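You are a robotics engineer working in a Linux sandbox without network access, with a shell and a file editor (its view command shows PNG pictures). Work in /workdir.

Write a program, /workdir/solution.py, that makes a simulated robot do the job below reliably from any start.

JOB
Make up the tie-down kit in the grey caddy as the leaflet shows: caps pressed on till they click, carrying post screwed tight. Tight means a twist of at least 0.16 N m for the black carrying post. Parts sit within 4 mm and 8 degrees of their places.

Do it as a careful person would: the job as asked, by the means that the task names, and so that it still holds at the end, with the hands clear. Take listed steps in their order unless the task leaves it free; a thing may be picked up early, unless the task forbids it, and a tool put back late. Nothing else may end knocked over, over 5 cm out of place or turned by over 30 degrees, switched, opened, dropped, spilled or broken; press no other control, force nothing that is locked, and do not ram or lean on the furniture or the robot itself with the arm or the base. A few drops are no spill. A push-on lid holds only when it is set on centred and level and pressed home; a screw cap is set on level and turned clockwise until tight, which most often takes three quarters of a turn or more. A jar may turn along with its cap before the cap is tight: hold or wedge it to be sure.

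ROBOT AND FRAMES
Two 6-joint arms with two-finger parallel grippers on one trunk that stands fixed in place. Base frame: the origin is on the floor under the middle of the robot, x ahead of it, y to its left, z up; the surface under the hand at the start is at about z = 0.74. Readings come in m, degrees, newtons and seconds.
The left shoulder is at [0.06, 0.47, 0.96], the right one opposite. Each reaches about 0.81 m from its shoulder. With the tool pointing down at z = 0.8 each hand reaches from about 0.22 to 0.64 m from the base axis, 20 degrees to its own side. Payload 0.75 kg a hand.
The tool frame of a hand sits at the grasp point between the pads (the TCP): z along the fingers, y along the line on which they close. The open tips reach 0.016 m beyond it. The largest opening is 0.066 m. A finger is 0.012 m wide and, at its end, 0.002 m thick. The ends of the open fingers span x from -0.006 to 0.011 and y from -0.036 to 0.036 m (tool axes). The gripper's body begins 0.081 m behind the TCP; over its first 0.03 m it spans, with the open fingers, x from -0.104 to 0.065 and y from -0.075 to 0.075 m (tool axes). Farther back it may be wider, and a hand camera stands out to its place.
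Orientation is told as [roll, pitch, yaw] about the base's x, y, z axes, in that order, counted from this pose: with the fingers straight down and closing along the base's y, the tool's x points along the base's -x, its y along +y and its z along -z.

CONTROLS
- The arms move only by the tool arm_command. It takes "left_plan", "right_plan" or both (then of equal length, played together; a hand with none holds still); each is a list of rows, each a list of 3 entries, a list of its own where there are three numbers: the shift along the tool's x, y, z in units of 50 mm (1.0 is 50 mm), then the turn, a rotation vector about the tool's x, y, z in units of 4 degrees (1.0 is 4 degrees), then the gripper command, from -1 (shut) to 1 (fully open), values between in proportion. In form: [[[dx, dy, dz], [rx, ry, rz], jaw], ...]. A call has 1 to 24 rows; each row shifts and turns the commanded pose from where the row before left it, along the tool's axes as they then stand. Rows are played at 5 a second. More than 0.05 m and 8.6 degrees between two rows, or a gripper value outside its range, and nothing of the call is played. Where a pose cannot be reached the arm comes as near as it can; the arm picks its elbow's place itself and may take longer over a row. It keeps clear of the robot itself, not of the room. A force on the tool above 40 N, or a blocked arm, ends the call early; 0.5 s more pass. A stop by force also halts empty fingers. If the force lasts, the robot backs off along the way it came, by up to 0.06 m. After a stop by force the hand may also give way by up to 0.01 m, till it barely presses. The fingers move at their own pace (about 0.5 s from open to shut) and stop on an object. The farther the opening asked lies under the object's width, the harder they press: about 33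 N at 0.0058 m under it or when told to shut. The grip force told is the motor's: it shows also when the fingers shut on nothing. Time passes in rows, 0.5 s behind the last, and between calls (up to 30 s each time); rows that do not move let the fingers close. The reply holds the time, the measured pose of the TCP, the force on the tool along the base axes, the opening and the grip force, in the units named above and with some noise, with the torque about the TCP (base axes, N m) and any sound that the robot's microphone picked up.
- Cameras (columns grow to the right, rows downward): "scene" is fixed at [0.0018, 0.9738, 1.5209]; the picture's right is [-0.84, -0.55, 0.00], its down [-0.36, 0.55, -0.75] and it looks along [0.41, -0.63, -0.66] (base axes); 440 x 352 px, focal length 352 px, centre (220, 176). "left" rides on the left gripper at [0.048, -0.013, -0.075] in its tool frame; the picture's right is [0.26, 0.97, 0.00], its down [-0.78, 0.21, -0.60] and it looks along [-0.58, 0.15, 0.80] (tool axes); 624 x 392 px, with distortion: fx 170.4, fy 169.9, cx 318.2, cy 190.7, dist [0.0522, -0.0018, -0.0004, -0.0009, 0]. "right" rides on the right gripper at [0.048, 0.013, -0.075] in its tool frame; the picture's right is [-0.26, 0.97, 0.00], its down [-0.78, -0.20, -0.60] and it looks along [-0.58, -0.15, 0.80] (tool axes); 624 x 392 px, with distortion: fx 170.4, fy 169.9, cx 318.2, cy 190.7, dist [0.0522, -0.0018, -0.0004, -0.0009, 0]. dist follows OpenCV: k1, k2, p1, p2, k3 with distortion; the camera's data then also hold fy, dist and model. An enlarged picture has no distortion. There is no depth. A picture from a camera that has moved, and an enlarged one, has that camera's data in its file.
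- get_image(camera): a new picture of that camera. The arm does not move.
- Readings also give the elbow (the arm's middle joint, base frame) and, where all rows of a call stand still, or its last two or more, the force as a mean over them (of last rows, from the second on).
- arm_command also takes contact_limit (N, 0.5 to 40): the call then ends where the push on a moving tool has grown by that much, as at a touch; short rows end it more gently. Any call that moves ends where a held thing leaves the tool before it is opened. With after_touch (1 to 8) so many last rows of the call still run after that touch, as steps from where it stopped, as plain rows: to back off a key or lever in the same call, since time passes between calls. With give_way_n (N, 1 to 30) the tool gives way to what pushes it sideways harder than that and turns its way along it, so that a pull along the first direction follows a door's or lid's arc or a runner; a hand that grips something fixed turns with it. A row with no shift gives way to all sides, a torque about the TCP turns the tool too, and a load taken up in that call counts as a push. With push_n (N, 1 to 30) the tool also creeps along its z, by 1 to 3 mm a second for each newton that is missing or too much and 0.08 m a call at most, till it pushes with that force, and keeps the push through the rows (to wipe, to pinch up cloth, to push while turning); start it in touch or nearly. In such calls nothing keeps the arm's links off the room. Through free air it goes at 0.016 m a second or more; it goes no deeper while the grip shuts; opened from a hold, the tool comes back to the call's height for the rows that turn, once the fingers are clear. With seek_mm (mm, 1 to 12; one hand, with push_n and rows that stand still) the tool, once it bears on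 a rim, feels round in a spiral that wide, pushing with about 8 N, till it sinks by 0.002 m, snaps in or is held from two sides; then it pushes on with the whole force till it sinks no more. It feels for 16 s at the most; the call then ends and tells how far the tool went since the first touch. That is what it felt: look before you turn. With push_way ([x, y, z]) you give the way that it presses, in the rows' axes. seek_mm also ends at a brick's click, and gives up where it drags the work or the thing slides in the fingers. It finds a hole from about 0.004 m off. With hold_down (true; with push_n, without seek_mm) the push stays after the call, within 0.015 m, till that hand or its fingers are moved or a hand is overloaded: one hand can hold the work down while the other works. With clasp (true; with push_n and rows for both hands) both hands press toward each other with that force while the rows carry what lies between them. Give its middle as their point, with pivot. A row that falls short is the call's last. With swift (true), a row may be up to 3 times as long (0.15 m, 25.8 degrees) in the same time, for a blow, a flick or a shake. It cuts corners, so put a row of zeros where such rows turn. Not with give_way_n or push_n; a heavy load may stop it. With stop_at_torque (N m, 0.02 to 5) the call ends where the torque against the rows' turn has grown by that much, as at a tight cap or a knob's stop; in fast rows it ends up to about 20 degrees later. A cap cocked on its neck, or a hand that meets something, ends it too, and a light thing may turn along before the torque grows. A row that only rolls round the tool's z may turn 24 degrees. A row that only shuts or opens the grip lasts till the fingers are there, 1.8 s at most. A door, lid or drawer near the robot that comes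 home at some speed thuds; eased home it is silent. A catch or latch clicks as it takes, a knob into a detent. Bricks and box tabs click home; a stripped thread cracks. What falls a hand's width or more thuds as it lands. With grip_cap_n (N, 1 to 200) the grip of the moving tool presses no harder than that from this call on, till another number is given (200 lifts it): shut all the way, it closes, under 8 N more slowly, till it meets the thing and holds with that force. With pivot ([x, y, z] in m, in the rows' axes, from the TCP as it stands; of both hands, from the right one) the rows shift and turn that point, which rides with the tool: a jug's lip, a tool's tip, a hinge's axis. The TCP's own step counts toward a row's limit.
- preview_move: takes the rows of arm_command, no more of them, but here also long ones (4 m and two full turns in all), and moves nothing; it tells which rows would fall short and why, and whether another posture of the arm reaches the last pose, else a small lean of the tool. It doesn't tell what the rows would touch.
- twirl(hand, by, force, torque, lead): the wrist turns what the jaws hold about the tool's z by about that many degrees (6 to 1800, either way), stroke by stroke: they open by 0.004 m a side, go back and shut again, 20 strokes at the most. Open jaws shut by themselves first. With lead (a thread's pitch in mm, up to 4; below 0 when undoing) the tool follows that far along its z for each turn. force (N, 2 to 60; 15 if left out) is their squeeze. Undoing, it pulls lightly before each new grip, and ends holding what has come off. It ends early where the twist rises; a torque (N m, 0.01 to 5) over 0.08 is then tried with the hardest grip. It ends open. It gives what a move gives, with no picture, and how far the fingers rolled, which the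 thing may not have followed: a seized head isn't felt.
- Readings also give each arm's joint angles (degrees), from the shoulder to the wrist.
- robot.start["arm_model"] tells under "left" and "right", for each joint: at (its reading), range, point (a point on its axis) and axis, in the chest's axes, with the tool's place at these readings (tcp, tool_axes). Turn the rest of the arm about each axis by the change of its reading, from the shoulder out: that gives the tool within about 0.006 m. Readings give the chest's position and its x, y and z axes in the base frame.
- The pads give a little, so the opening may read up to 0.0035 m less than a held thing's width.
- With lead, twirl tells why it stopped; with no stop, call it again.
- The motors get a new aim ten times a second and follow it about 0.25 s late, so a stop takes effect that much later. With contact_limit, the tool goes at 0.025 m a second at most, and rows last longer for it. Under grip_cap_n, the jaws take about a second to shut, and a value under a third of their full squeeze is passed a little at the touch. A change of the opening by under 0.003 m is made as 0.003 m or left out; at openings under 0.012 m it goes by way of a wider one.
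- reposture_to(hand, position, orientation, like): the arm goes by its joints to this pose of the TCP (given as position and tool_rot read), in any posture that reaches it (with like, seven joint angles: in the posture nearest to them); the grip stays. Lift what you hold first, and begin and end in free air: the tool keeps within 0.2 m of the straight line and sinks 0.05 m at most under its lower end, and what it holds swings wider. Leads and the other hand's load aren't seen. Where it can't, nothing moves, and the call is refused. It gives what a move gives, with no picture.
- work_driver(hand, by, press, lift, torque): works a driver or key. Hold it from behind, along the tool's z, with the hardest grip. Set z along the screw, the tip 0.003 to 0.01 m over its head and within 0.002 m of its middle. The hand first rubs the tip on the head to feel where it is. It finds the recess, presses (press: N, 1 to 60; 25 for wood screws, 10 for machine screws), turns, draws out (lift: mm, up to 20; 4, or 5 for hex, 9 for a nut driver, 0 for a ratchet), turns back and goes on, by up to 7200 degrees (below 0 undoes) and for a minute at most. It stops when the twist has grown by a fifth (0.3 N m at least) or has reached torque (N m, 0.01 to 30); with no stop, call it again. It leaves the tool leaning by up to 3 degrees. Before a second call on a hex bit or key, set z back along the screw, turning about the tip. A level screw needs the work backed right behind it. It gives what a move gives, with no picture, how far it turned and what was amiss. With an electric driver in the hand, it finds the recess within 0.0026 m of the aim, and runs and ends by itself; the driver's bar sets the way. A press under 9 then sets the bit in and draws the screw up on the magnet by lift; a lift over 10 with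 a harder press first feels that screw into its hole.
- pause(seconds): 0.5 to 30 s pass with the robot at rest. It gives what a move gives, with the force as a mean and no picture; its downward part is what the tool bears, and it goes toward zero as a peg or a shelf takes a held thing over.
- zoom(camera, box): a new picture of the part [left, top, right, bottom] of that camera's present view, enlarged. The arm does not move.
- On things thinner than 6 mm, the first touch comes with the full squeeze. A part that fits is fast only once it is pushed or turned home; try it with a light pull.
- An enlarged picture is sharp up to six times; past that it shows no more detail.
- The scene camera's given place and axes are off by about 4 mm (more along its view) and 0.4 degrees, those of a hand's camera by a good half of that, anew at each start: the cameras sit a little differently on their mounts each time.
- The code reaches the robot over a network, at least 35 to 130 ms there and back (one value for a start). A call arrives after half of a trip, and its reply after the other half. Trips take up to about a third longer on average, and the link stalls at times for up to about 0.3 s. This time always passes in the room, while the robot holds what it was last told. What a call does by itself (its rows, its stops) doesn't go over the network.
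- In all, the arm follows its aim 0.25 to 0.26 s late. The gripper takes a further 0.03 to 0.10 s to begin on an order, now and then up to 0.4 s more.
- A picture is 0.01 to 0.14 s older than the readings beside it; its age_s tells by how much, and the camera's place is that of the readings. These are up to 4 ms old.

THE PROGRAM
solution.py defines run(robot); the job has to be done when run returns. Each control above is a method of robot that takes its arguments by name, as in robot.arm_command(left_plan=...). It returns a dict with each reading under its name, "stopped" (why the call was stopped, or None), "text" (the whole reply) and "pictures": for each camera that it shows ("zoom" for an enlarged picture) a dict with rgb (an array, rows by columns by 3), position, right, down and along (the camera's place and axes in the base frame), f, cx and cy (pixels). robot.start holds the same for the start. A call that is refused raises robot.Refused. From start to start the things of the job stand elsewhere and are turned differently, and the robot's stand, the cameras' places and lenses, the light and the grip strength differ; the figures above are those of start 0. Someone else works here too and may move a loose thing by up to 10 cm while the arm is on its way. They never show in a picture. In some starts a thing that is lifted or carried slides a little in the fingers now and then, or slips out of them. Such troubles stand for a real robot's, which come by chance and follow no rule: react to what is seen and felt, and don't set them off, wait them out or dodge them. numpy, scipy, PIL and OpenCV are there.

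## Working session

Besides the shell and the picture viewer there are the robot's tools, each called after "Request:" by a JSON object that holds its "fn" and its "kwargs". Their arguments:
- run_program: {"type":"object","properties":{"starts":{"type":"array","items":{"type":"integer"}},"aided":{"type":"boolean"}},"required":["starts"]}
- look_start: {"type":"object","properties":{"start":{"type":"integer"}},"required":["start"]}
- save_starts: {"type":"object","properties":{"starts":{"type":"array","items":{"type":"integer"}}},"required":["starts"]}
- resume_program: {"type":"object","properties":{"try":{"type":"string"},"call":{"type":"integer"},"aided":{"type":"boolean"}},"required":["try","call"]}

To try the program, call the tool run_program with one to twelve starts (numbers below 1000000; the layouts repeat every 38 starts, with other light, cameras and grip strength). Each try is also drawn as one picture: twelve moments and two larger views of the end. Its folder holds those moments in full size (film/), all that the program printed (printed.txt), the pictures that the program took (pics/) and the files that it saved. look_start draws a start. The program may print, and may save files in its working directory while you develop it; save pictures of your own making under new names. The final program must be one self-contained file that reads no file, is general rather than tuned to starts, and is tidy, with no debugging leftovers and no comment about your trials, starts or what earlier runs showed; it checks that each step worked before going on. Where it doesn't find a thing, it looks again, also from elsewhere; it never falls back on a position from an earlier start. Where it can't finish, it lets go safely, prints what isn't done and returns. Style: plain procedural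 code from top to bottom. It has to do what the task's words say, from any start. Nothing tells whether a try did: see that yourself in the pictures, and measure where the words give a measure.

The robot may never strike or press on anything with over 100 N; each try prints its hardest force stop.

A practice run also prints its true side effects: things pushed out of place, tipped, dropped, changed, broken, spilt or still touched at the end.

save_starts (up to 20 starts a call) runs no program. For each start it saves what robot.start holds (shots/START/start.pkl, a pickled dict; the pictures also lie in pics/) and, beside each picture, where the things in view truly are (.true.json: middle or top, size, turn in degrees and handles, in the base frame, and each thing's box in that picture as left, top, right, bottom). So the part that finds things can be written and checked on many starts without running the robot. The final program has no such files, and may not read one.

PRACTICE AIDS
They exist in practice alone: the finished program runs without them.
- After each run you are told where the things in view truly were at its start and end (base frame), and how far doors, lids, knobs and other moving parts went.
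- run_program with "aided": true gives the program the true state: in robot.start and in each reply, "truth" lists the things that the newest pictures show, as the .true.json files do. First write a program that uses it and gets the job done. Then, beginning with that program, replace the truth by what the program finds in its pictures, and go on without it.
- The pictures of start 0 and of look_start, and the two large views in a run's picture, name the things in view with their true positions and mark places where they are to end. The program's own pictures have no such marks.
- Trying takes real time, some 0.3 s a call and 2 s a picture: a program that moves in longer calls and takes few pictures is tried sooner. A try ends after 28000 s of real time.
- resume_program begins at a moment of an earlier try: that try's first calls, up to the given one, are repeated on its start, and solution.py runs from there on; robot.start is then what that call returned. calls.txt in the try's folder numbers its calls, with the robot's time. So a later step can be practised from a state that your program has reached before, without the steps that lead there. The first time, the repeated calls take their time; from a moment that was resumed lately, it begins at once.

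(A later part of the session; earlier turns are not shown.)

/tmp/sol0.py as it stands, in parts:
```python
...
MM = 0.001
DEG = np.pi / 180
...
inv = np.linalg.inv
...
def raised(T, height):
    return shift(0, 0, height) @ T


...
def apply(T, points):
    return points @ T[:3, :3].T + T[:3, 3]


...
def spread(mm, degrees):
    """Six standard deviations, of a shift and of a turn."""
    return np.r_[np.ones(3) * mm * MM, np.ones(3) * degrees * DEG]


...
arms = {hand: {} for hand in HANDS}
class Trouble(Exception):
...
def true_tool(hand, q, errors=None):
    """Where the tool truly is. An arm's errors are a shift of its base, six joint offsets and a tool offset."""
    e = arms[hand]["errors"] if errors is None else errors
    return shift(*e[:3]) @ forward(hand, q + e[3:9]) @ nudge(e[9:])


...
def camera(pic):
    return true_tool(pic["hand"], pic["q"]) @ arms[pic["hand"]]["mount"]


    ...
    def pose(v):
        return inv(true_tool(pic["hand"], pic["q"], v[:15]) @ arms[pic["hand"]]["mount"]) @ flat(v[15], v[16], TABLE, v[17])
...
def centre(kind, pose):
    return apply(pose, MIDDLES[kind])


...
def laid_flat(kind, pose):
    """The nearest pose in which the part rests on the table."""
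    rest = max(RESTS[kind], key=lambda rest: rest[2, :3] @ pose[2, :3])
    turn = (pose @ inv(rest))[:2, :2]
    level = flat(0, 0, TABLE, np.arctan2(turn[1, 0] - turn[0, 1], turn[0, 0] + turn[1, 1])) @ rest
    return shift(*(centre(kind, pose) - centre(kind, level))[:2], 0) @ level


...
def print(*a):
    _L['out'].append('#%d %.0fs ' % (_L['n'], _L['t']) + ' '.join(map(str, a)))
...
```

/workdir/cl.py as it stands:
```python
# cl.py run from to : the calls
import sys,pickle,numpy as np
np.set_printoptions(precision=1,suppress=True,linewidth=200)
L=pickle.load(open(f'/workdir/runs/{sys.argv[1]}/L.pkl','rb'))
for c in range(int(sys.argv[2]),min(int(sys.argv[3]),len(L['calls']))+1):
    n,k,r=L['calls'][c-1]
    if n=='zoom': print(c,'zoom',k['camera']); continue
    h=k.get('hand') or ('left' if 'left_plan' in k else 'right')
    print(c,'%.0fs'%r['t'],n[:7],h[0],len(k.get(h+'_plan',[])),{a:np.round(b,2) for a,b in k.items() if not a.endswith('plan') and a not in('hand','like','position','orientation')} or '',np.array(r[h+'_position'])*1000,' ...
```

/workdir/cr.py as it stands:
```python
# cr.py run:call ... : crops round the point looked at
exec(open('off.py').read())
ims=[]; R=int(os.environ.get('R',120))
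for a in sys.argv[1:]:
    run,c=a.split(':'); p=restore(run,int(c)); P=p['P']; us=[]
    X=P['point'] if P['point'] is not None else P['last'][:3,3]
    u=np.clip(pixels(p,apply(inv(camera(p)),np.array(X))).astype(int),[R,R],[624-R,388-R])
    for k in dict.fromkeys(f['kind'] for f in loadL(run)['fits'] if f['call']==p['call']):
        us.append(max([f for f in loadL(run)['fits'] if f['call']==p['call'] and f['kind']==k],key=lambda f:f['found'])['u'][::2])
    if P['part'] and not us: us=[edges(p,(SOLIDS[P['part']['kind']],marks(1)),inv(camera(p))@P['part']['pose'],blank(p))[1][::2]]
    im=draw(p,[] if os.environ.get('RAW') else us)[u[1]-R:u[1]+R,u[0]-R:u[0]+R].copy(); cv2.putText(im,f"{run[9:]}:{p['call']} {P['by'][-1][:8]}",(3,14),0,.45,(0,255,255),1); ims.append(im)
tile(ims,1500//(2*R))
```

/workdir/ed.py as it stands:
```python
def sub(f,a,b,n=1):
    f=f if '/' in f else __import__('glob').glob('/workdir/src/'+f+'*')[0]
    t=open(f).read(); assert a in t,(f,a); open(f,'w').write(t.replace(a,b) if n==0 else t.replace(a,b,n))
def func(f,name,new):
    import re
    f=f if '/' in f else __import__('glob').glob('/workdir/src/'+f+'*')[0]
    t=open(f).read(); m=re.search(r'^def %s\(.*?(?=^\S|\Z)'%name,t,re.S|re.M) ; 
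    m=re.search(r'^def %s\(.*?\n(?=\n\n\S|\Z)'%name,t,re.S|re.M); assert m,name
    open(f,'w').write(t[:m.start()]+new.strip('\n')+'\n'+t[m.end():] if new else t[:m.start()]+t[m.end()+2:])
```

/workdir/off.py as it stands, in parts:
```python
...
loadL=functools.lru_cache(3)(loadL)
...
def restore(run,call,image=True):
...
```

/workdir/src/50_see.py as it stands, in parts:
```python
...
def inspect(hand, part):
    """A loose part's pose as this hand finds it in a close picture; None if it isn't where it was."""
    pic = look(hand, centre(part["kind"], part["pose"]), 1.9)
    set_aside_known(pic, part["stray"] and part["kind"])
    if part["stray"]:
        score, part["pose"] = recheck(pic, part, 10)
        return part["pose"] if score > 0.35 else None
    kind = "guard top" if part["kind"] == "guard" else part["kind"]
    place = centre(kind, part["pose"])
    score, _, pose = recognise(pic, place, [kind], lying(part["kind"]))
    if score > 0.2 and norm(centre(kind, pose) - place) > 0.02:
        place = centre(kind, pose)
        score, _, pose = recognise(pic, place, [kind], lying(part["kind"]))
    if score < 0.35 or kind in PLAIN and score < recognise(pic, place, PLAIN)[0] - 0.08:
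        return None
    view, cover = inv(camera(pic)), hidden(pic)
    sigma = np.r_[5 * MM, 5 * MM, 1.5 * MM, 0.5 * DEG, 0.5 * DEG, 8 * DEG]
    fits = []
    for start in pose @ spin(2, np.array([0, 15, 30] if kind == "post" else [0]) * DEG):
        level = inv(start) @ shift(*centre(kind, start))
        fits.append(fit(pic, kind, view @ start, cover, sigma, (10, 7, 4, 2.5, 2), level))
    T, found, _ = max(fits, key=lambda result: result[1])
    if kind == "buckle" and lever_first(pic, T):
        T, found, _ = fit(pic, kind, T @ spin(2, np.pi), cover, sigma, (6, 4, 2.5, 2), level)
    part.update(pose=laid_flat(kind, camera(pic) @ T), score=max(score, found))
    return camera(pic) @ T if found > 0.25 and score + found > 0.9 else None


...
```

```bash
cd /workdir && python3 cl.py 021_start37 1719 1733; python3 cl.py 021_start37 1756 1767; R=190 python3 cr.py 021_start0:1012 021_start0:1033 021_start0:1055 021_start12:708 021_start12:723 021_start37:1724
```

```text
1719 2534s arm_com r 3  [344.2 -48.8 771.2] F [-2.8, -3.6, 0.8] Tz 0.02 gap 45.0 0.1 
1720 2536s arm_com r 7  [345.7 -48.6 814.3] F [0.8, 0.9, -3.2] Tz 0.0 gap 45.0 0.1 
1721 2542s arm_com r 24  [ 292.9 -113.2  808.9] F [-1.7, -0.5, -3.5] Tz -0.01 gap 65.8 0.0 
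1722 2546s arm_com r 14  [363.8 -72.9 812.3] F [-2.5, -2.4, 3.2] Tz 0.06 gap 65.8 0.1 
1723 2546s arm_com r 1  [364.  -72.9 812.2] F [-2.7, -1.6, 2.0] Tz 0.08 gap 65.8 0.0 
1724 zoom right
1725 2550s arm_com r 8  [333.5 -86.  784.7] F [3.6, 3.0, -4.1] Tz 0.03 gap 52.8 0.1 
1726 2551s arm_com r 6  [335.2 -85.9 779.4] F [-2.7, -4.1, 4.6] Tz -0.09 gap 53.0 0.6 
1727 2553s arm_com r 5  [337.  -83.5 777.5] F [-3.5, -8.4, 19.0] Tz -0.18 gap 54.1 2.7 
1728 2555s arm_com r 5  [336.1 -83.4 777. ] F [0.6, -4.8, 22.6] Tz 0.05 gap 54.9 3.5 
1729 2557s arm_com r 8 {'contact_limit': np.int64(12)} [335.1 -84.3 777. ] F [-0.2, -2.0, 5.9] Tz -0.06 gap 53.6 1.2 stopped in row 6 (right hand): the force on the tool changed by as muc
1730 2558s repostu r 0  [335.3 -84.1 777.1] F [-0.9, -0.6, 4.8] Tz -0.08 gap 53.3 0.4 
1731 2559s arm_com r 3  [333.5 -85.5 774.7] F [0.4, -0.7, 2.6] Tz 0.07 gap 0.0 15.0 
1732 2561s arm_com r 2  [332.2 -87.3 772.4] F [-1.8, -1.3, 1.8] Tz -0.06 gap 52.3 0.0 
1733 2561s repostu r 0  [331.9 -87.7 771.1] F [-1.2, 0.3, 2.2] Tz -0.02 gap 52.3 0.1 
1756 zoom right
1757 2607s arm_com r 7  [367.7 -56.1 796.1] F [5.0, 3.6, -4.8] Tz 0.09 gap 52.0 0.0 
1758 2608s arm_com r 3  [366.7 -59.3 782.8] F [-4.0, -3.5, 2.4] Tz 0.07 gap 52.0 0.0 
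1759 2609s arm_com r 3  [370.8 -58.  778.1] F [-2.3, -2.8, 6.6] Tz -0.01 gap 52.8 1.9 
1760 2610s arm_com r 3  [372.  -56.9 777.4] F [-1.9, -3.8, 10.7] Tz -0.15 gap 53.3 2.7 
1761 2612s arm_com r 6 {'contact_limit': np.int64(12)} [372.9 -57.1 768.4] F [-0.5, -3.4, 6.1] Tz 0.03 gap 52.0 0.1 stopped in row 6 (right hand): the force on the tool changed by as muc
1762 2613s repostu r 0  [372.8 -57.1 768.3] F [-0.9, -2.6, 6.4] Tz 0.02 gap 52.0 0.0 
1763 2616s arm_com r 4 {'contact_limit': np.int64(12)} [372.7 -57.4 768.1] F [-0.9, 0.2, 2.9] Tz -0.08 gap 51.2 0.0 stopped in row 4 (right hand): the force on the tool changed by as muc
1764 2616s repostu r 0  [372.8 -57.3 768.2] F [-0.2, -1.1, 4.7] Tz 0.0 gap 51.7 0.1 
1765 2618s arm_com r 3  [371.3 -60.1 764.3] F [0.6, -0.7, 2.3] Tz 0.02 gap 0.0 17.0 
1766 2619s arm_com r 2  [374.3 -58.1 768. ] F [3.7, 4.6, 6.6] Tz -0.09 gap 50.2 0.1 
1767 2620s repostu r 0  [374.7 -57.8 768.3] F [-0.1, 1.0, 5.0] Tz 0.04 gap 51.5 0.0 
```

View /workdir/v/a.png

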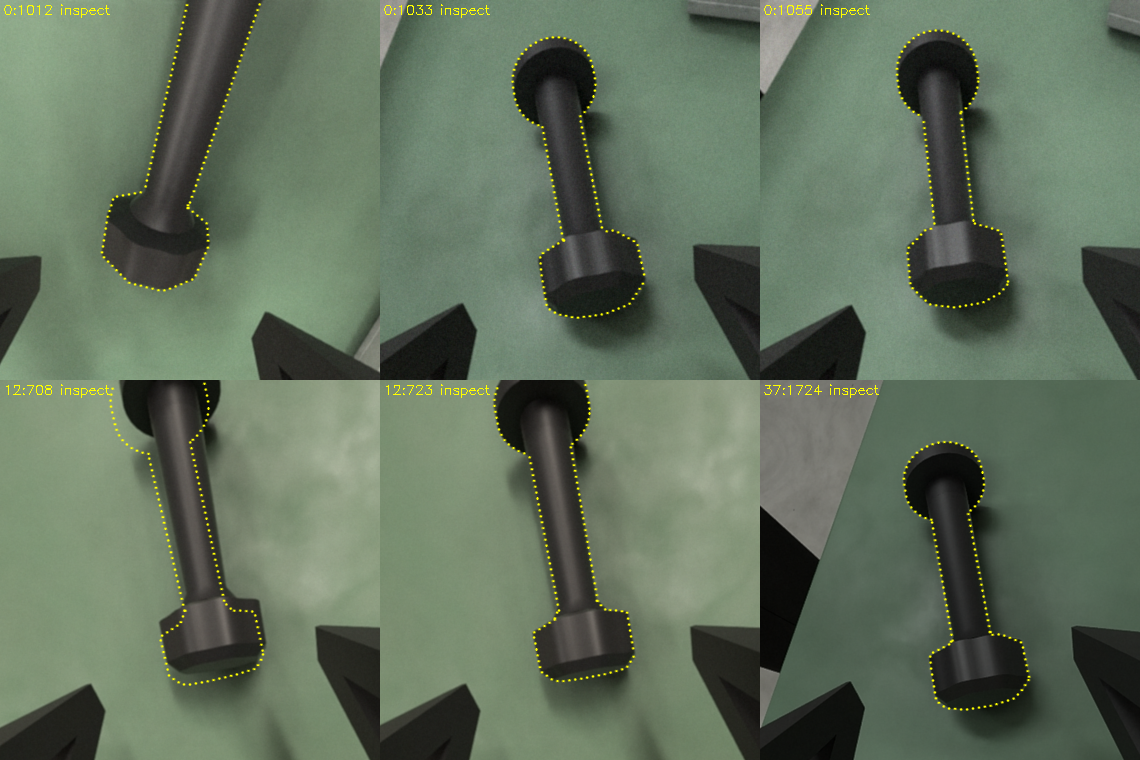

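```bash
cd /workdir && python3 cl.py 021_start0 1055 1064; cat > t14.py <<'E'
exec(open('off.py').read())
np.set_printoptions(precision=1,suppress=True,linewidth=200)
for run,c in (('021_start0',1033),('021_start0',1055),('021_start37',1724),('021_start37',1756),('021_start12',723)):
    p=restore(run,c); L=loadL(run); h=p['hand']
    f=max([f for f in L['fits'] if f['call']==c],key=lambda f:f['found']); pose=f['C']@f['T']
    print(run,c,'found %.2f'%f['found'],'head',apply(pose,np.array([0,0,.09]))/MM,'axis',pose[:3,2]*100, 'err',arms[h]['errors']/np.r_[MM,MM,MM,[DEG]*6,spread(1,1)])
    for l in L['lag']:
        if c<l['call']<c+8:
            T=true_tool(h,l['q']); G=true_tool(h,l['goal'])
            print('  ',l['call'],l['by'],'head in tool',apply(inv(T)@pose,np.array([0,0,.09]))/MM,'goal',apply(inv(G)@pose,np.array([0,0,.09]))/MM,'z %.0f'%(T[2,3]/MM),l['F'],(l['q']/DEG).round(0))
E
python3 t14.py
```

```text
1055 zoom right
1056 1724s arm_com r 3  [353.8 -35.  805.3] F [4.8, 3.5, -3.1] Tz 0.1 gap 52.8 0.1 
1057 1725s arm_com r 3  [354.  -34.7 794.1] F [-4.3, -3.4, 1.7] Tz -0.03 gap 52.8 0.1 
1058 1726s arm_com r 2  [352.  -36.  792.2] F [0.8, 0.0, 1.0] Tz 0.0 gap 52.8 0.0 
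1059 1728s arm_com r 7 {'contact_limit': np.int64(12)} [351.9 -35.5 772.4] F [-3.9, -3.8, 2.5] Tz 0.04 gap 52.8 0.0 
1060 1729s arm_com r 3 {'contact_limit': np.int64(12)} [352.  -35.3 765.2] F [-3.4, -3.6, 2.5] Tz 0.1 gap 52.8 0.1 
1061 1731s arm_com r 3  [353.2 -34.6 765.2] F [-3.9, -3.5, 2.0] Tz -0.06 gap 38.4 33.2 
1062 1732s arm_com r 4  [352.4 -35.6 780. ] F [3.7, 3.0, -4.5] Tz -0.12 gap 38.4 33.1 
1063 1738s arm_com r 24  [289.5   6.9 854.9] F [-2.8, -4.3, 1.2] Tz 0.05 gap 38.4 32.5 
1064 1739s arm_com r 5  [275.6  52.2 856.2] F [-3.1, -4.4, 0.2] Tz -0.1 gap 38.4 33.0 
021_start0 1033 found 0.74 head [344.6 -34.1 760.2] axis [ 49.2 -87.    1.8] err [ 0.6 -0.2 -0.  -0.6 -0.2  0.4  0.   2.1 -0.8 -0.4 -0.4  0.6 -0.  -0.2 -0. ]
   1034 grip head in tool [-15.2  10.1  35.5] goal [-20.1 -19.2  36.1] z 788 [3.1, 3.1, -4.2] [ 43.  35. 108.  81.  35.  11.]
   1035 align head in tool [-11.8  16.7  30.7] goal [-14.7 -14.7  30.4] z 779 [-2.4, -1.1, 2.8] [ 43.  36. 108.  81.  35.   9.]
   1036 align head in tool [-8.7 12.8 28. ] goal [-4.8 -6.4 20.1] z 777 [-1.9, -3.2, 16.9] [ 43.  38. 107.  82.  36.   5.]
   1037 align head in tool [-9.2 13.2 27.1] goal [-3.3 -5.2 18.6] z 776 [1.3, -2.4, 19.5] [ 43.  38. 107.  82.  36.   4.]
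   1038 lower head in tool [-7.4 10.2 25.4] goal [ 3.  0. 12.] z 775 [0.8, -3.7, 24.0] [ 43.  38. 106.  82.  35.   2.]
021_start0 1055 found 0.72 head [341.7 -32.4 761.2] axis [ 58.  -81.4   1.9] err [ 0.6 -0.2 -0.  -0.6 -0.3  0.4  0.   2.3 -0.7 -0.3 -0.4  0.7  0.  -0.3 -0. ]
   1056 grip head in tool [-23.1  -2.   41.5] goal [-23.5  -0.1  39.5] z 807 [4.8, 3.5, -3.1] [41. 44. 85. 53. 58. 64.]
   1057 align head in tool [-15.6  -2.3  33.3] goal [-17.3  -0.1  33. ] z 796 [-4.3, -3.4, 1.7] [41. 45. 84. 53. 57. 63.]
   1058 align head in tool [-14.5   0.5  31.9] goal [-16.3  -0.1  32. ] z 794 [0.8, 0.0, 1.0] [41. 45. 85. 53. 57. 63.]
   1059 lower head in tool [-1.4  0.2 17.3] goal [-1.5 -0.  16.7] z 775 [-3.9, -3.8, 2.5] [41. 48. 84. 55. 56. 61.]
   1060 lower head in tool [ 3.4 -0.  12.1] goal [ 3.  0. 12.] z 768 [-3.4, -3.6, 2.5] [41. 49. 84. 55. 55. 60.]
   1061 grip head in tool [ 3.5 -1.5 12.1] goal [ 3.4 -0.  12.1] z 768 [-3.9, -3.5, 2.0] [41. 49. 84. 55. 55. 60.]
   1062 take head in tool [-6.2 -0.3 23. ] goal [-8.1 -0.1 23.5] z 782 [3.7, 3.0, -4.5] [41. 47. 84. 54. 56. 62.]
021_start37 1724 found 0.80 head [350.  -39.4 757.8] axis [ 48.5 -87.4  -0.3] err [ 0.6  7.3  2.7  1.   1.7 -2.5 -1.7  1.2  0.2 -3.4 -0.1 -2.2  0.1  1.5  0. ]
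   1725 grip head in tool [-15.1  16.1  37.3] goal [-20.6 -19.2  35.4] z 784 [3.6, 3.0, -4.1] [ 41.  33. 113.  81.  35.   6.]
   1726 align head in tool [-12.   17.5  33.5] goal [-15.1 -14.7  29.9] z 778 [-2.7, -4.1, 4.6] [ 40.  34. 112.  81.  35.   4.]
   1727 align head in tool [-11.5  15.2  30.7] goal [-5.9 -7.2 20.8] z 776 [-3.5, -8.4, 19.0] [ 40.  35. 112.  82.  36.   0.]
   1728 align head in tool [-12.3  15.9  30. ] goal [-4.7 -6.2 19.6] z 776 [0.6, -4.8, 22.6] [ 40.  35. 111.  81.  36.   0.]
   1730 lower head in tool [-13.5  16.2  30.4] goal [ 3. -0. 12.] z 776 [-0.9, -0.6, 4.8] [ 40.  35. 112.  82.  37.  -2.]
   1731 grip head in tool [-13.8  19.6  29.2] goal [-13.5  16.2  30.4] z 773 [0.4, -0.7, 2.6] [ 40.  35. 112.  81.  37.  -2.]
021_start37 1756 found 0.82 head [365.3 -22.4 758.4] axis [ 58.1 -81.4   0.4] err [ 0.9  6.9  2.5  1.2  1.6 -2.6 -1.8  2.4  0.3 -3.3 -0.3 -1.8  0.   0.5  0.1]
   1757 grip head in tool [-18.3  -7.8  36.5] goal [-20.3 -19.3  35.6] z 796 [5.0, 3.6, -4.8] [ 39.  38. 103.  81.  40.  14.]
   1758 align head in tool [-10.    1.6  30.2] goal [-14.9 -14.8  30. ] z 783 [-4.0, -3.5, 2.4] [ 39.  39. 103.  81.  40.  12.]
   1759 align head in tool [-4.8  0.2 26.7] goal [-8.3 -9.4 23.4] z 778 [-2.3, -2.8, 6.6] [ 39.  40. 102.  82.  39.  10.]
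   1760 align head in tool [-3.8 -0.6 25.6] goal [-5.4 -7.  20.5] z 778 [-1.9, -3.8, 10.7] [ 39.  41. 102.  81.  39.  10.]
   1762 lower head in tool [ 1.7  3.7 19.8] goal [ 3.  0. 12.] z 768 [-0.9, -2.6, 6.4] [ 39.  42. 101.  82.  40.   8.]
021_start12 723 found 0.86 head [ 456.9 -211.1  761. ] axis [ 97.7 -21.4   1.6] err [-0.4  0.  -0.5  0.4 -0.1 -0.3  1.2 -1.2  5.  -0.4  0.3  0.8  0.1 -0.2  0.2]
   724 grip head in tool [-15.3   1.1  46.2] goal [-15.1   0.2  44.6] z 809 [8.2, 2.9, -2.1] [25. 53. 59. 16. 94. 30.]
   725 align head in tool [-12.6   0.1  39.4] goal [-10.8   0.1  36.8] z 802 [1.9, 0.5, 1.2] [25. 53. 60. 16. 92. 29.]
   726 lower head in tool [-2.4  0.9 24.8] goal [-2.6  0.  22.1] z 784 [-6.8, -2.3, 1.6] [25. 55. 60. 16. 90. 29.]
   727 lower head in tool [ 2.8 -0.6 15.1] goal [ 3. -0. 12.] z 773 [-5.2, -3.1, 1.8] [25. 56. 59. 16. 90. 28.]
   728 lower head in tool [ 2.7  0.1 12.2] goal [ 3. -0. 12.] z 770 [3.4, 0.5, 1.7] [25. 56. 60. 16. 89. 28.]
   729 grip head in tool [ 2.7  0.3 12. ] goal [ 2.7  0.1 12.2] z 770 [0.2, -0.6, 4.0] [25. 56. 60. 16. 89. 28.]
   730 take head in tool [-4.3 -0.2 25.7] goal [-4.8  0.1 26. ] z 786 [-0.5, 0.6, -3.6] [25. 55. 59. 16. 91. 29.]
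```

```bash
cd /workdir && python3 - <<'E'
from ed import *
sub('50','''    part.update(pose=laid_flat(kind, camera(pic) @ T), score=max(score, found))
    return camera(pic) @ T if found > 0.25 and score + found > 0.9 else None''','''    part.update(pose=laid_flat(kind, camera(pic) @ T), score=max(score, found))
    above = (centre(kind, camera(pic) @ T) - centre(kind, part["pose"]))[2]
    return raised(part["pose"], above) if found > 0.25 and score + found > 0.9 else None''')
E
cat acc.py; python3 acc.py 021_start25 370 425; python3 acc.py 021_start17 335 365;  python3 acc.py 021_start17 440 480; python3 acc.py 021_start17 560 602; python3 acc.py 021_start29 118 175
```

```text
# acc.py RUN from to : estimated against true place of the held part over its seat
exec(open('off.py').read())
def rows(run):
    L=loadL(run); out=[]
    for c in calls_by(run,'caddy_below'):
        P=L['pics'][c]; kind=P['load']['kind']; F=[f for f in L['fits'] if f['call']==c]
        cad=[f for f in F if f['kind']=='caddy']; own=[f for f in F if f['kind']!='caddy']
        tr=truths(dict(truth=L['calls'][c-1][2].get('truth'))); tc=[t for t in tr if t[0]=='caddy']
        if not cad or cad[-1]['found']<.55: continue
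        best=max(own,key=lambda f:f['found']); f=best if best['found']>max(own[0]['found']+.2,.55) else own[0]
        E=inv(cad[-1]['T'])@f['T']; seat=SEATS[len(P['seated'])][1]; e=(centre(kind,E)-centre(kind,seat))/MM
        d=offset(seat,E)[3:]/DEG; t=None
        if tc:
            C=flat(*tc[0][1][:2],TABLE,tc[0][2]*DEG); cand=[(norm(apply(inv(C),x[1])-centre(kind,E)),x) for x in tr if x[0]==kind]
            if cand and min(cand,key=lambda x:x[0])[0]<.06:
                x=min(cand,key=lambda x:x[0])[1]; t=np.r_[(apply(inv(C),x[1])-centre(kind,seat))/MM,wrap((x[2]-tc[0][2]+180*(kind=='guard'))*DEG-np.arctan2(seat[1,0],seat[0,0]))/DEG,x[3]]
        T=true_tool(P['hand'],P['q'],P['state'][15*HANDS.index(P['hand']):][:15]); Cw=cad[-1]['C']@cad[-1]['T']
        out.append((c,kind,len(P['seated']),e,d,t,f['found'],cad[-1]['found'],np.arccos(-T[2,2]*.9999)/DEG,(inv(Cw)@T)[:2,1],P['gap']))
    return out
if __name__=='__main__':
    np.set_printoptions(precision=1,suppress=True)
    for c,kind,n,e,d,t,ff,cf,tilt,cl,gap in rows(sys.argv[1]):
        if int(sys.argv[2])<=c<=int(sys.argv[3]): print(c,kind,n,'est',e,np.round(d).astype(int),'true',t,'f%.2f c%.2f tilt%.0f'%(ff,cf,tilt),cl,'%.1f'%(gap/MM))
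371 hook 7 est [-3.2  3.  29.7] [0 1 0] true [-3.9  2.9 29.   0.   1. ] f0.84 c0.71 tilt21 [-0.5 -0.9] 7.0
374 hook 7 est [-3.9  2.6 30.2] [0 1 0] true [-4.9  2.9 30.   0.   1. ] f0.82 c0.67 tilt21 [-0.5 -0.9] 7.0
383 hook 7 est [-3.5  2.7 12.6] [1 1 0] true [-3.9  1.9 13.  -1.   1. ] f0.84 c0.66 tilt21 [-0.5 -0.9] 7.0
386 hook 7 est [-3.7  8.9 40.1] [3 1 0] true [-4.   8.9 39.  -1.   3. ] f0.91 c0.76 tilt23 [-0.5 -0.9] 7.0
389 hook 7 est [ 1.3  1.  30.9] [1 0 0] true [ 1.1  1.  31.   0.   0. ] f0.88 c0.71 tilt21 [-0.5 -0.9] 7.0
397 hook 7 est [-1.1  1.7 10.2] [0 1 1] true [-1.9  0.9 10.   0.   1. ] f0.82 c0.68 tilt21 [-0.5 -0.9] 7.0
400 hook 7 est [-2.4  5.8 37.7] [2 1 0] true [-2.9  5.9 37.   0.   2. ] f0.89 c0.72 tilt22 [-0.5 -0.9] 7.0
403 hook 7 est [ 3.1 -0.5 25.4] [0 0 0] true [ 2.2 -1.  26.   0.   1. ] f0.86 c0.69 tilt20 [-0.5 -0.9] 7.0
411 hook 7 est [-2.3  3.7 12. ] [1 1 0] true [-2.9  2.9 12.  -1.   1. ] f0.87 c0.65 tilt22 [-0.5 -0.9] 7.0
414 hook 7 est [-3.4  6.5 36.9] [2 1 0] true [-4.   6.9 37.   0.   2. ] f0.90 c0.75 tilt23 [-0.5 -0.9] 7.0
417 hook 7 est [-1.1  2.  26.3] [1 1 0] true [-1.9  1.9 26.   0.   1. ] f0.86 c0.67 tilt21 [-0.5 -0.9] 7.0
423 hook 7 est [ 0.8 -0.5  1.7] [1 1 0] true [ 0.2 -1.   2.   0.   1. ] f0.86 c0.57 tilt20 [-0.5 -0.9] 7.0
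342 hook 5 est [-3.8  0.1 28.8] [-1  1  0] true [-3.8 -1.  28.  -2.   1. ] f0.94 c0.89 tilt9 [-0.7  0.7] 26.6
349 hook 5 est [-1.1 -0.7 10.5] [ 8 -9  1] true [-1.8 -1.  10.  -3.  16. ] f0.99 c0.95 tilt11 [-0.7  0.7] 26.6
352 hook 5 est [-1.4  1.2 31.1] [ 8 -9  1] true [-1.8  0.  31.  -3.  15. ] f0.94 c0.87 tilt10 [-0.7  0.7] 26.6
364 hook 5 est [-27.3 -37.5  21.6] [-7  4  0] true [-26.8 -38.   21.   -2.    6. ] f0.96 c0.86 tilt10 [-0.7  0.7] 26.6
444 hook 5 est [-1.1  0.7 31.4] [ 0  0 -1] true [-0.8  0.  31.  -1.   1. ] f0.93 c0.91 tilt9 [-0.3  1. ] 26.3
452 hook 5 est [ 1.   0.6 13.4] [-2  7 -1] true [ 0.2  0.  13.  -2.   7. ] f0.93 c0.96 tilt10 [-0.3  1. ] 26.3
455 hook 5 est [-0.1  2.6 31.1] [-2 10 -2] true [-0.8  1.  31.  -3.  10. ] f0.83 c0.94 tilt11 [-0.3  1. ] 25.9
458 hook 5 est [-1.8  1.4 31. ] [0 1 1] true [-2.8 -1.  31.  -1.   1. ] f0.86 c0.92 tilt20 [-0.3  0.9] 25.9
463 hook 5 est [-2.7  3.2  8.6] [ 0 -4  6] true [-1.8 -2.  12.  -4.  15. ] f0.51 c0.80 tilt21 [-0.3  0.9] 25.9
466 hook 5 est [-4.8  2.5 32.9] [ 0 -4  5] true [-2.8 -2.  36.  -4.  15. ] f0.55 c0.97 tilt21 [-0.3  0.9] 25.9
469 hook 5 est [-2.  -0.4 29. ] [0 0 0] true [ 0.2 -5.  32.  -9.  11. ] f0.55 c0.89 tilt17 [-0.2  1. ] 25.9
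476 hook 5 est [ 1.9 -0.5 19. ] [ 0  1 -4] true [  1.2  -5.   21.  -10.    3. ] f0.66 c0.93 tilt17 [-0.2  1. ] 25.6
479 hook 5 est [ 0.2  1.4 33.6] [ 0  1 -4] true [  1.2  -3.   36.  -10.    3. ] f0.69 c0.92 tilt17 [-0.2  1. ] 25.6
567 hook 7 est [-0.2  1.  25.4] [1 0 1] true [-0.8  0.  26.  -1.   0. ] f0.92 c0.88 tilt10 [-0.7  0.7] 26.6
571 hook 7 est [-1.6 -1.3  5.2] [ 0 -1  1] true [-1.8 -1.   5.  -2.   8. ] f0.70 c0.97 tilt10 [-0.7  0.7] 26.6
574 hook 7 est [-2.4 -1.3 23.2] [ 0 -1  1] true [-1.8 -2.  24.  -1.   8. ] f0.77 c0.88 tilt10 [-0.7  0.7] 26.6
580 hook 7 est [-0.7 -0.8  5.1] [-1  0  0] true [-0.8 -1.   6.  -3.   8. ] f0.67 c0.98 tilt9 [-0.7  0.7] 26.6
583 hook 7 est [-1.2 -0.6 23.4] [0 0 0] true [-0.8 -2.  25.  -3.   8. ] f0.77 c0.92 tilt9 [-0.7  0.7] 26.6
590 hook 7 est [-0.9 -0.6  5.2] [ 0 -1  0] true [-0.8 -1.   6.  -4.   9. ] f0.64 c0.98 tilt9 [-0.7  0.7] 26.6
593 hook 7 est [-1.1  0.1 26.2] [ 0 -1  0] true [-0.8  0.  27.  -4.   9. ] f0.75 c0.91 tilt9 [-0.7  0.7] 26.6
600 hook 7 est [2.3 3.9 6.5] [-6  8 -1] true [ 1.2  1.   8.  -5.  10. ] f0.96 c0.96 tilt9 [-0.7  0.7] 26.6
123 buckle 1 est [-0.7 -0.3 28.3] [-1  0  1] true [-0.1 -1.6 28.   0.   0. ] f0.67 c0.80 tilt1 [1. 0.] 32.8
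129 buckle 1 est [-0.1  3.   5.8] [12 -1  0] true [ 0.9 -0.6  1.  -1.   1. ] f0.84 c0.78 tilt1 [1. 0.] 32.8
132 buckle 1 est [-0.5  5.6 27.6] [12 -1  0] true [ 0.9 -0.6 22.  -1.   1. ] f0.87 c0.79 tilt1 [ 1. -0.] 32.8
135 buckle 1 est [-0.  -0.1 24.8] [-1  1 -1] true [ 0.8 -5.6 21.  -1.  10. ] f0.72 c0.79 tilt11 [ 1. -0.] 32.8
143 buckle 1 est [0.6 2.6 6.6] [ 3 -1  2] true [1.9 0.4 3.  0.  8. ] f0.76 c0.76 tilt9 [1. 0.] 32.8
146 buckle 1 est [ 2.   5.7 25.8] [1 0 0] true [ 2.9  0.4 22.   0.   8. ] f0.76 c0.76 tilt9 [1. 0.] 32.8
149 buckle 1 est [-0.1  0.7 25.9] [ 1 -1  1] true [ 1.8 -5.6 21.   0.   9. ] f0.84 c0.75 tilt10 [1. 0.] 32.8
158 buckle 1 est [ 4.8  5.1 18. ] [2 0 2] true [ 6.9 -0.7 14.   1.   5. ] f0.92 c0.69 tilt9 [ 1. -0.] 33.2
161 buckle 1 est [ 4.5  4.6 26.6] [2 1 2] true [ 5.9 -1.7 23.   1.   5. ] f0.92 c0.77 tilt9 [1. 0.] 33.2
164 buckle 1 est [ 0.6 -4.  20.6] [-1  0  0] true [ 1.7 -9.6 17.  -1.   8. ] f0.94 c0.70 tilt12 [ 1. -0.] 33.2
172 buckle 1 est [ 2.5 -5.2  5.6] [ 1 -1  1] true [  2.7 -10.6   2.   -1.    5. ] f0.91 c0.70 tilt11 [ 1. -0.] 33.0
```

```bash
cd /workdir && cat > mv2.py <<'E'
# mv2.py RUN from to: commanded against reached
exec(open('off.py').read())
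np.set_printoptions(precision=1,suppress=True,linewidth=200)
run,a,b=sys.argv[1],int(sys.argv[2]),int(sys.argv[3]); restore(run,a,False); L=loadL(run)
for l in L['lag']:
    if a<=l['call']<=b:
        h=l['h']; T=true_tool(h,l['q']); G=true_tool(h,l['goal'])
        print(l['call'],l['by'],'goal',G[:3,3]/MM,'miss',(T-G)[:3,3]/MM,'F',l['F'],'q',(l['goal']/DEG).round(0),'dq',(l['q']-l['goal'])/DEG,'step',((l['goal']-l['q0'])/DEG)[:3])
E
python3 mv2.py 021_start25 368 424
```

```text
369 insert goal [498.3  -4.4 800.1] miss [3.3 2.7 5.5] F [7.6, 7.8, -3.1] q [ 44.  57.  49.  11.  52. -20.] dq [-0.1  0.  -0.9  0.3  0.  -0.2] step [ 0.  -0.1  1.3]
370 look_at_load goal [501.6  -1.7 805.6] miss [0. 0. 0.] F [6.8, 7.2, -2.6] q [ 44.  57.  48.  12.  52. -20.] dq [0. 0. 0. 0. 0. 0.] step [0. 0. 0.]
372 insert goal [498.1  -4.5 800. ] miss [3.5 3.5 6.2] F [7.3, 7.4, -2.0] q [ 44.  57.  49.  12.  52. -20.] dq [-0.1 -0.  -0.9  0.3 -0.1  0.1] step [0.1 0.  0.8]
373 look_at_load goal [501.5  -1.1 806.2] miss [-0.1  0.1  0.1] F [7.1, 7.1, -1.5] q [ 44.  57.  48.  12.  52. -20.] dq [ 0. -0. -0. -0.  0.  0.] step [0. 0. 0.]
375 insert goal [498.4  -4.4 800.1] miss [-0.9  0.9  1.3] F [-4.5, -5.3, 0.3] q [ 44.  57.  48.  11.  52. -20.] dq [-0.   0.1 -0.4  0.4  0.5 -0.1] step [0.1 0.2 0.5]
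376 align goal [498.4  -4.4 791.1] miss [0.7 3.1 0.4] F [2.7, 2.0, -0.1] q [ 44.  58.  49.  11.  51. -20.] dq [ 0.1  0.5 -1.   0.3  0.2  0.1] step [0.  0.7 0.6]
377 align goal [498.4  -4.4 790.6] miss [3.1 0.6 1.2] F [2.1, 1.1, -3.0] q [ 44.  58.  49.  11.  51. -20.] dq [-0.2  0.4 -0.9  0.2  0.3 -0.3] step [-0.1 -0.4  1. ]
378 align goal [498.4  -4.4 790.6] miss [2.8 1.6 2.8] F [7.8, 7.3, -3.2] q [ 44.  58.  49.  11.  51. -20.] dq [-0.2  0.3 -0.9  0.4  0.2 -0.3] step [ 0.2 -0.4  0.9]
380 lower goal [498.4  -4.4 777.1] miss [ 2.4  3.5 11.3] F [1.4, 1.7, 7.8] q [ 44.  59.  49.  11.  50. -20.] dq [ 0.  -0.3 -1.5  0.1  1.3  0.6] step [0.2 1.  1.1]
381 lower goal [498.4  -4.4 777.1] miss [ 2.2  3.3 11.4] F [2.3, 3.8, 9.9] q [ 44.  59.  49.  11.  50. -20.] dq [ 0.3 -1.4  0.9 -0.7 -1.2  0.6] step [-0.   0.3  1.5]
382 look_at_load goal [500.6  -1.1 788.5] miss [-0.  -0.1  0. ] F [1.3, 3.1, 8.8] q [ 45.  58.  50.  11.  49. -19.] dq [-0. -0.  0.  0. -0. -0.] step [0. 0. 0.]
384 insert goal [500.4  -1.  799.6] miss [ 6.6 -0.5 15.1] F [2.0, 2.2, -3.4] q [ 45.  57.  49.  11.  50. -19.] dq [-0.1 -1.3 -0.1 -1.2 -0.1  0.3] step [-0.  -1.  -0.2]
385 look_at_load goal [507.   -1.5 814.8] miss [ 0.1 -0.1  0.7] F [2.1, 2.3, -3.1] q [ 44.  56.  49.  10.  50. -19.] dq [-0.  -0.1  0.2  0.1 -0.1 -0.1] step [0. 0. 0.]
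387 insert goal [498.4  -4.7 799.4] miss [ 0.4 -1.3  7.4] F [-3.6, -2.5, 0.1] q [ 44.  57.  50.  11.  51. -20.] dq [-0.  -1.2  0.9 -0.4 -0.2 -0.1] step [-0.1  1.2  0.2]
388 look_at_load goal [498.8  -6.  806.8] miss [-0.1 -0.1 -0.1] F [-3.8, -1.9, -0.1] q [ 44.  56.  51.  11.  51. -20.] dq [-0.  -0.   0.1  0.  -0.  -0. ] step [0. 0. 0.]
390 align goal [497.6  -4.8 790.8] miss [ 5.9  2.7 14.2] F [-7.1, -6.9, -1.1] q [ 44.  58.  50.  11.  50. -20.] dq [-0.  -1.2  0.1 -0.6 -0.9  0.1] step [ 0.   1.9 -0.8]
391 align goal [497.6  -4.8 790.3] miss [ 4.   1.9 11.7] F [2.5, 1.0, -0.6] q [ 44.  58.  50.  11.  50. -20.] dq [-0.  -1.2  0.4 -0.4 -0.8  0.1] step [ 0.   1.3 -0.1]
392 align goal [497.6  -4.8 790.3] miss [2.5 0.7 9.6] F [-6.8, -6.4, 0.0] q [ 44.  58.  50.  11.  50. -20.] dq [-0.  -1.   0.3 -0.3 -0.3  0.1] step [ 0.   1.2 -0.4]
393 lower goal [497.6  -4.8 779.9] miss [ 4.1  2.9 10.4] F [-5.2, -4.3, 0.7] q [ 44.  59.  50.  12.  49. -20.] dq [-0.  -1.2  0.7  0.  -1.5 -0.3] step [ 0.   2.  -0.2]
394 lower goal [497.6  -4.8 776.8] miss [2.4 0.7 9.8] F [-5.6, -5.5, 1.0] q [ 44.  59.  50.  12.  49. -20.] dq [-0.  -1.1  0.5 -0.3 -0.4  0.2] step [ 0.   1.5 -0.7]
395 lower goal [497.6  -4.8 776.8] miss [2.  1.1 9.2] F [-7.5, -8.1, 1.2] q [ 44.  59.  50.  12.  49. -20.] dq [ 0.  -1.   0.3 -0.3 -0.2  0.2] step [ 0.   1.1 -0.5]
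396 look_at_load goal [499.6  -3.7 786. ] miss [0. 0. 0.] F [-6.9, -8.4, 2.0] q [ 44.  58.  50.  11.  49. -20.] dq [0. 0. 0. 0. 0. 0.] step [0. 0. 0.]
398 insert goal [499.2  -3.7 799.6] miss [ 4.6  0.8 12.5] F [1.5, 1.7, -4.0] q [ 44.  57.  50.  11.  50. -20.] dq [ 0.1 -1.1 -0.1 -1.3 -0.2  0.3] step [ 0.  -1.3 -0.3]
399 look_at_load goal [503.9  -2.8 812.1] miss [0.2 0.1 0.9] F [2.1, 1.8, -3.7] q [ 44.  56.  50.  10.  50. -20.] dq [-0.  -0.1  0.   0.  -0.  -0. ] step [0. 0. 0.]
401 insert goal [498.1  -4.7 799.7] miss [-0.7 -2.3  3.4] F [-4.2, -4.9, 0.9] q [ 44.  57.  50.  11.  51. -20.] dq [-0.1 -0.9  1.  -0.2 -0.1  0. ] step [-0.   1.1  0.1]
402 look_at_load goal [497.5  -7.  803.2] miss [-0.4 -0.7 -2.1] F [-6.3, -6.6, 0.7] q [ 44.  56.  51.  11.  50. -20.] dq [-0.   0.2 -0.1  0.   0.2 -0.1] step [0. 0. 0.]
404 align goal [497.4  -4.8 790.9] miss [3.1 1.9 7.3] F [-6.1, -5.6, 1.6] q [ 44.  57.  50.  11.  50. -19.] dq [ 0.2 -0.6 -0.1 -0.9 -0.4 -0.1] step [ 0.2  1.6 -1.1]
405 align goal [497.4  -4.8 790.4] miss [-1.7 -1.5 -0.1] F [-0.9, 0.3, 0.4] q [ 44.  57.  50.  11.  50. -19.] dq [ 0.1 -0.4  0.8 -0.3 -0.1  0.1] step [-0.2  0.6  0.1]
406 align goal [497.4  -4.8 789.7] miss [ 0.1 -0.2  3.1] F [-7.1, -6.6, -0.1] q [ 44.  58.  50.  11.  50. -19.] dq [ 0.  -0.4  0.3 -0.3  0.   0.1] step [-0.1  0.5 -0.8]
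408 lower goal [497.4  -4.8 776.9] miss [ 3.9  2.4 11.4] F [-0.2, -0.2, 3.4] q [ 44.  59.  50.  11.  48. -20.] dq [-0.  -1.   0.1 -0.1 -0.6 -0.2] step [-0.   1.7 -0.1]
409 lower goal [497.4  -4.8 776.9] miss [ 3.9  2.3 11.2] F [1.1, 0.6, 6.9] q [ 44.  59.  50.  11.  48. -20.] dq [-0.1 -1.   0.1  0.  -0.5 -0.2] step [ 0.   1.  -0.1]
410 look_at_load goal [501.3  -2.5 788. ] miss [0. 0. 0.] F [-0.1, -0.6, 7.6] q [ 44.  58.  51.  11.  48. -20.] dq [0. 0. 0. 0. 0. 0.] step [0. 0. 0.]
412 insert goal [501.   -2.6 799.9] miss [ 3.7  0.7 11.7] F [5.3, 5.4, -3.2] q [ 44.  57.  50.  11.  49. -20.] dq [ 0.  -1.2  0.3 -0.8 -0.4  0.1] step [ 0.  -1.1 -0.2]
413 look_at_load goal [504.7  -1.9 811.6] miss [0.  0.2 0.7] F [5.5, 5.4, -2.4] q [ 44.  56.  51.  10.  49. -20.] dq [ 0.  -0.  -0.1 -0.   0.1  0. ] step [0. 0. 0.]
415 insert goal [498.3  -4.3 799.7] miss [1.4 0.5 2.6] F [-3.3, -3.0, 0.5] q [ 44.  57.  50.  11.  50. -20.] dq [-0.1 -0.2 -0.   0.  -0.2  0.1] step [ 0.   1.2 -0.3]
416 look_at_load goal [499.7  -3.8 802.3] miss [-0.1  0.  -0.1] F [-3.5, -3.7, 0.2] q [ 44.  56.  50.  11.  50. -20.] dq [ 0. -0.  0.  0. -0.  0.] step [0. 0. 0.]
418 align goal [497.4  -4.4 790.8] miss [2.9 3.  5.4] F [-0.4, -0.9, 1.3] q [ 45.  58.  50.  11.  50. -19.] dq [ 0.2 -0.2 -0.4 -0.8 -0.5 -0.1] step [ 0.1  1.1 -0.1]
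419 align goal [497.4  -4.4 790.3] miss [-2.2 -1.4 -2.3] F [2.3, 1.8, 2.3] q [ 45.  58.  50.  11.  50. -19.] dq [ 0.1 -0.2  0.8 -0.1 -0.2  0. ] step [-0.2  0.3  0.4]
420 align goal [497.4  -4.4 787.5] miss [1.7 0.8 1.7] F [-1.5, -1.7, 1.8] q [ 45.  58.  50.  11.  50. -19.] dq [-0.1 -0.  -0.2  0.1 -0.2  0.3] step [-0.1  0.5 -0.8]
421 lower goal [497.4  -4.5 776.8] miss [-0.1 -0.9  0.9] F [0.5, -0.7, 2.3] q [ 45.  59.  50.  11.  48. -19.] dq [-0.  -0.3  0.5 -0.1 -0.2  0. ] step [0.1 1.  0.3]
422 look_at_load goal [497.3  -5.3 777.8] miss [-0.   0.  -0.2] F [-1.2, -1.2, 1.8] q [ 45.  59.  51.  11.  48. -19.] dq [ 0.  0.  0.  0. -0. -0.] step [0. 0. 0.]
424 let_go goal [496.8  -5.1 777.8] miss [-1.2  0.3 -2.6] F [-2.9, -3.2, 1.1] q [ 45.  58.  51.  11.  48. -19.] dq [ 0.1  0.3 -0.1 -0.1  0.1  0. ] step [0. 0. 0.]
```

```bash
cd /workdir && cat > lag3.py <<'E'
exec(open('off.py').read())
np.set_printoptions(precision=2,suppress=True,linewidth=200)
run,a,b=sys.argv[1],int(sys.argv[2]),int(sys.argv[3]); L=loadL(run)
for l in L['lag']:
    if a<=l['call']<=b and l['by']!='look_at_load':
        print(l['call'],l['by'][:6].ljust(6),'L' if l['load'] else '-',' | '.join('%6.2f mv%5.2f lag%5.2f err%5.2f'%(l['q'][j]/DEG,(l['q'][j]-l['q0'][j])/DEG,(l['q'][j]-l['aim'][j])/DEG,(l['q'][j]-l['goal'][j])/DEG) for j in (1,2,4)))
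E
python3 lag3.py 021_start25 352 424
```

```text
352 park   - -20.16 mv-76.70 lag 1.85 err 0.22 | 116.17 mv71.13 lag-0.54 err-0.43 |  84.30 mv 4.71 lag-0.03 err 0.19
353 take   -  19.23 mv40.17 lag 1.50 err 0.37 | 121.39 mv 4.55 lag-0.53 err 0.03 |  35.01 mv-45.79 lag 0.81 err-0.01
354 take   -  19.27 mv 0.04 lag 1.54 err 0.04 | 121.37 mv-0.02 lag-0.55 err-0.02 |  34.97 mv-0.05 lag 0.76 err-0.05
356 grip   -  22.93 mv 3.75 lag 1.48 err 0.24 | 121.89 mv 0.48 lag-0.88 err-0.33 |  30.04 mv-4.98 lag 0.89 err 0.07
357 align  -  24.50 mv 1.57 lag 1.62 err 0.31 | 121.88 mv-0.01 lag-0.94 err-0.35 |  29.19 mv-0.85 lag 1.25 err 0.42
358 align  -  24.46 mv-0.04 lag 3.21 err 0.12 | 121.96 mv 0.08 lag-0.89 err-0.27 |  28.68 mv-0.51 lag 0.96 err 0.02
359 align  -  24.41 mv-0.05 lag 3.16 err 0.03 | 122.02 mv 0.06 lag-0.86 err-0.21 |  28.53 mv-0.14 lag 0.82 err-0.08
360 lower  -  26.09 mv 1.68 lag 1.53 err 0.12 | 122.22 mv 0.20 lag-0.63 err 0.04 |  27.40 mv-1.14 lag 0.92 err-0.03
361 grip   -  26.10 mv 0.01 lag 1.54 err 0.01 | 122.14 mv-0.08 lag-0.71 err-0.08 |  27.27 mv-0.13 lag 0.79 err-0.13
362 take   L  23.65 mv-2.45 lag 3.51 err 0.38 | 122.34 mv 0.20 lag-0.56 err 0.11 |  29.43 mv 2.16 lag 0.19 err-0.07
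363 insert L  57.34 mv33.70 lag 2.30 err 0.51 |  47.46 mv-74.88 lag-1.71 err-1.98 |  52.56 mv23.14 lag 1.47 err 1.22
366 insert L  57.36 mv 0.12 lag 4.69 err 0.23 |  47.40 mv-0.23 lag-2.28 err-1.62 |  52.40 mv-0.09 lag 1.47 err 0.53
369 insert L  57.26 mv-0.06 lag 4.55 err 0.02 |  47.85 mv 0.43 lag-1.62 err-0.91 |  52.03 mv-0.48 lag 1.10 err 0.03
372 insert L  57.23 mv 0.04 lag 4.53 err-0.01 |  47.81 mv-0.13 lag-1.70 err-0.94 |  51.99 mv-0.08 lag 1.06 err-0.13
375 insert L  57.44 mv 0.27 lag 2.00 err 0.06 |  48.05 mv 0.16 lag-1.19 err-0.38 |  52.84 mv 0.85 lag 0.87 err 0.50
376 align  L  58.66 mv 1.22 lag 2.45 err 0.49 |  47.66 mv-0.38 lag-1.82 err-0.98 |  51.52 mv-1.31 lag 1.26 err 0.18
377 align  L  58.61 mv-0.05 lag 4.92 err 0.39 |  47.70 mv 0.04 lag-1.84 err-0.95 |  51.55 mv 0.02 lag 1.38 err 0.26
378 align  L  58.48 mv-0.13 lag 4.91 err 0.26 |  47.70 mv-0.00 lag-1.90 err-0.95 |  51.51 mv-0.03 lag 1.41 err 0.23
380 lower  L  59.20 mv 0.72 lag 0.11 err-0.29 |  47.27 mv-0.43 lag-0.20 err-1.54 |  51.15 mv-0.36 lag 0.27 err 1.28
381 lower  L  58.10 mv-1.10 lag 0.72 err-1.39 |  49.67 mv 2.40 lag-0.14 err 0.86 |  48.66 mv-2.49 lag 0.03 err-1.21
384 insert L  55.80 mv-2.33 lag 3.43 err-1.30 |  49.31 mv-0.35 lag 0.09 err-0.12 |  49.82 mv 1.13 lag 0.38 err-0.11
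387 insert L  55.70 mv 0.02 lag 0.93 err-1.17 |  50.62 mv 1.16 lag-0.08 err 0.92 |  50.84 mv 1.07 lag 0.29 err-0.17
390 align  L  56.37 mv 0.70 lag 0.71 err-1.24 |  50.01 mv-0.68 lag 0.30 err 0.10 |  49.29 mv-1.55 lag 0.30 err-0.95
391 align  L  56.46 mv 0.10 lag 0.61 err-1.19 |  50.32 mv 0.31 lag 0.61 err 0.40 |  49.35 mv 0.06 lag-0.42 err-0.84
392 align  L  56.63 mv 0.17 lag 0.63 err-1.02 |  50.24 mv-0.08 lag 0.57 err 0.32 |  49.92 mv 0.57 lag 0.03 err-0.27
393 lower  L  57.45 mv 0.82 lag 0.32 err-1.18 |  50.79 mv 0.55 lag 1.02 err 0.74 |  47.57 mv-2.34 lag-0.40 err-1.52
394 lower  L  57.81 mv 0.36 lag 0.37 err-1.13 |  50.58 mv-0.21 lag 0.80 err 0.51 |  48.39 mv 0.82 lag-0.15 err-0.38
395 lower  L  57.96 mv 0.15 lag 0.53 err-0.98 |  50.37 mv-0.21 lag 0.58 err 0.30 |  48.57 mv 0.18 lag 0.03 err-0.20
398 insert L  55.64 mv-2.35 lag 3.48 err-1.09 |  50.01 mv-0.34 lag 0.21 err-0.08 |  49.93 mv 1.29 lag 0.01 err-0.22
401 insert L  55.73 mv 0.27 lag 0.63 err-0.88 |  51.24 mv 1.10 lag 0.09 err 1.04 |  50.39 mv 0.47 lag 0.04 err-0.14
404 align  L  56.86 mv 1.03 lag 0.78 err-0.57 |  50.13 mv-1.19 lag 0.16 err-0.11 |  49.46 mv-1.08 lag 0.67 err-0.45
405 align  L  57.06 mv 0.19 lag 0.78 err-0.42 |  51.05 mv 0.92 lag-0.10 err 0.80 |  49.74 mv 0.28 lag 0.02 err-0.11
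406 align  L  57.11 mv 0.05 lag 0.64 err-0.43 |  50.52 mv-0.53 lag 0.52 err 0.25 |  49.81 mv 0.07 lag 0.09 err 0.02
408 lower  L  57.74 mv 0.64 lag-0.04 err-1.02 |  50.50 mv-0.02 lag 0.26 err 0.10 |  47.88 mv-1.93 lag-0.26 err-0.56
409 lower  L  57.77 mv 0.02 lag-0.05 err-0.99 |  50.50 mv-0.00 lag 0.39 err 0.10 |  47.90 mv 0.02 lag-0.43 err-0.54
412 insert L  55.52 mv-2.26 lag 3.24 err-1.18 |  50.51 mv 0.06 lag 0.58 err 0.29 |  48.92 mv 0.88 lag-0.31 err-0.43
415 insert L  56.45 mv 1.00 lag 0.76 err-0.19 |  50.12 mv-0.36 lag 0.27 err-0.05 |  50.24 mv 1.23 lag-0.18 err-0.19
418 align  L  57.28 mv 0.85 lag 0.66 err-0.23 |  49.69 mv-0.47 lag-0.10 err-0.41 |  49.45 mv-0.80 lag 0.49 err-0.52
419 align  L  57.33 mv 0.05 lag 0.60 err-0.22 |  50.92 mv 1.23 lag-0.03 err 0.81 |  49.68 mv 0.23 lag-0.28 err-0.24
420 align  L  57.78 mv 0.45 lag 0.73 err-0.03 |  49.96 mv-0.96 lag 0.08 err-0.19 |  49.39 mv-0.29 lag 0.66 err-0.22
421 lower  L  58.50 mv 0.72 lag 0.42 err-0.33 |  50.73 mv 0.77 lag-0.32 err 0.48 |  48.29 mv-1.11 lag 0.61 err-0.21
424 let_go -  58.75 mv 0.29 lag 0.67 err 0.29 |  50.69 mv-0.11 lag-0.36 err-0.11 |  48.37 mv 0.09 lag 0.70 err 0.09
```

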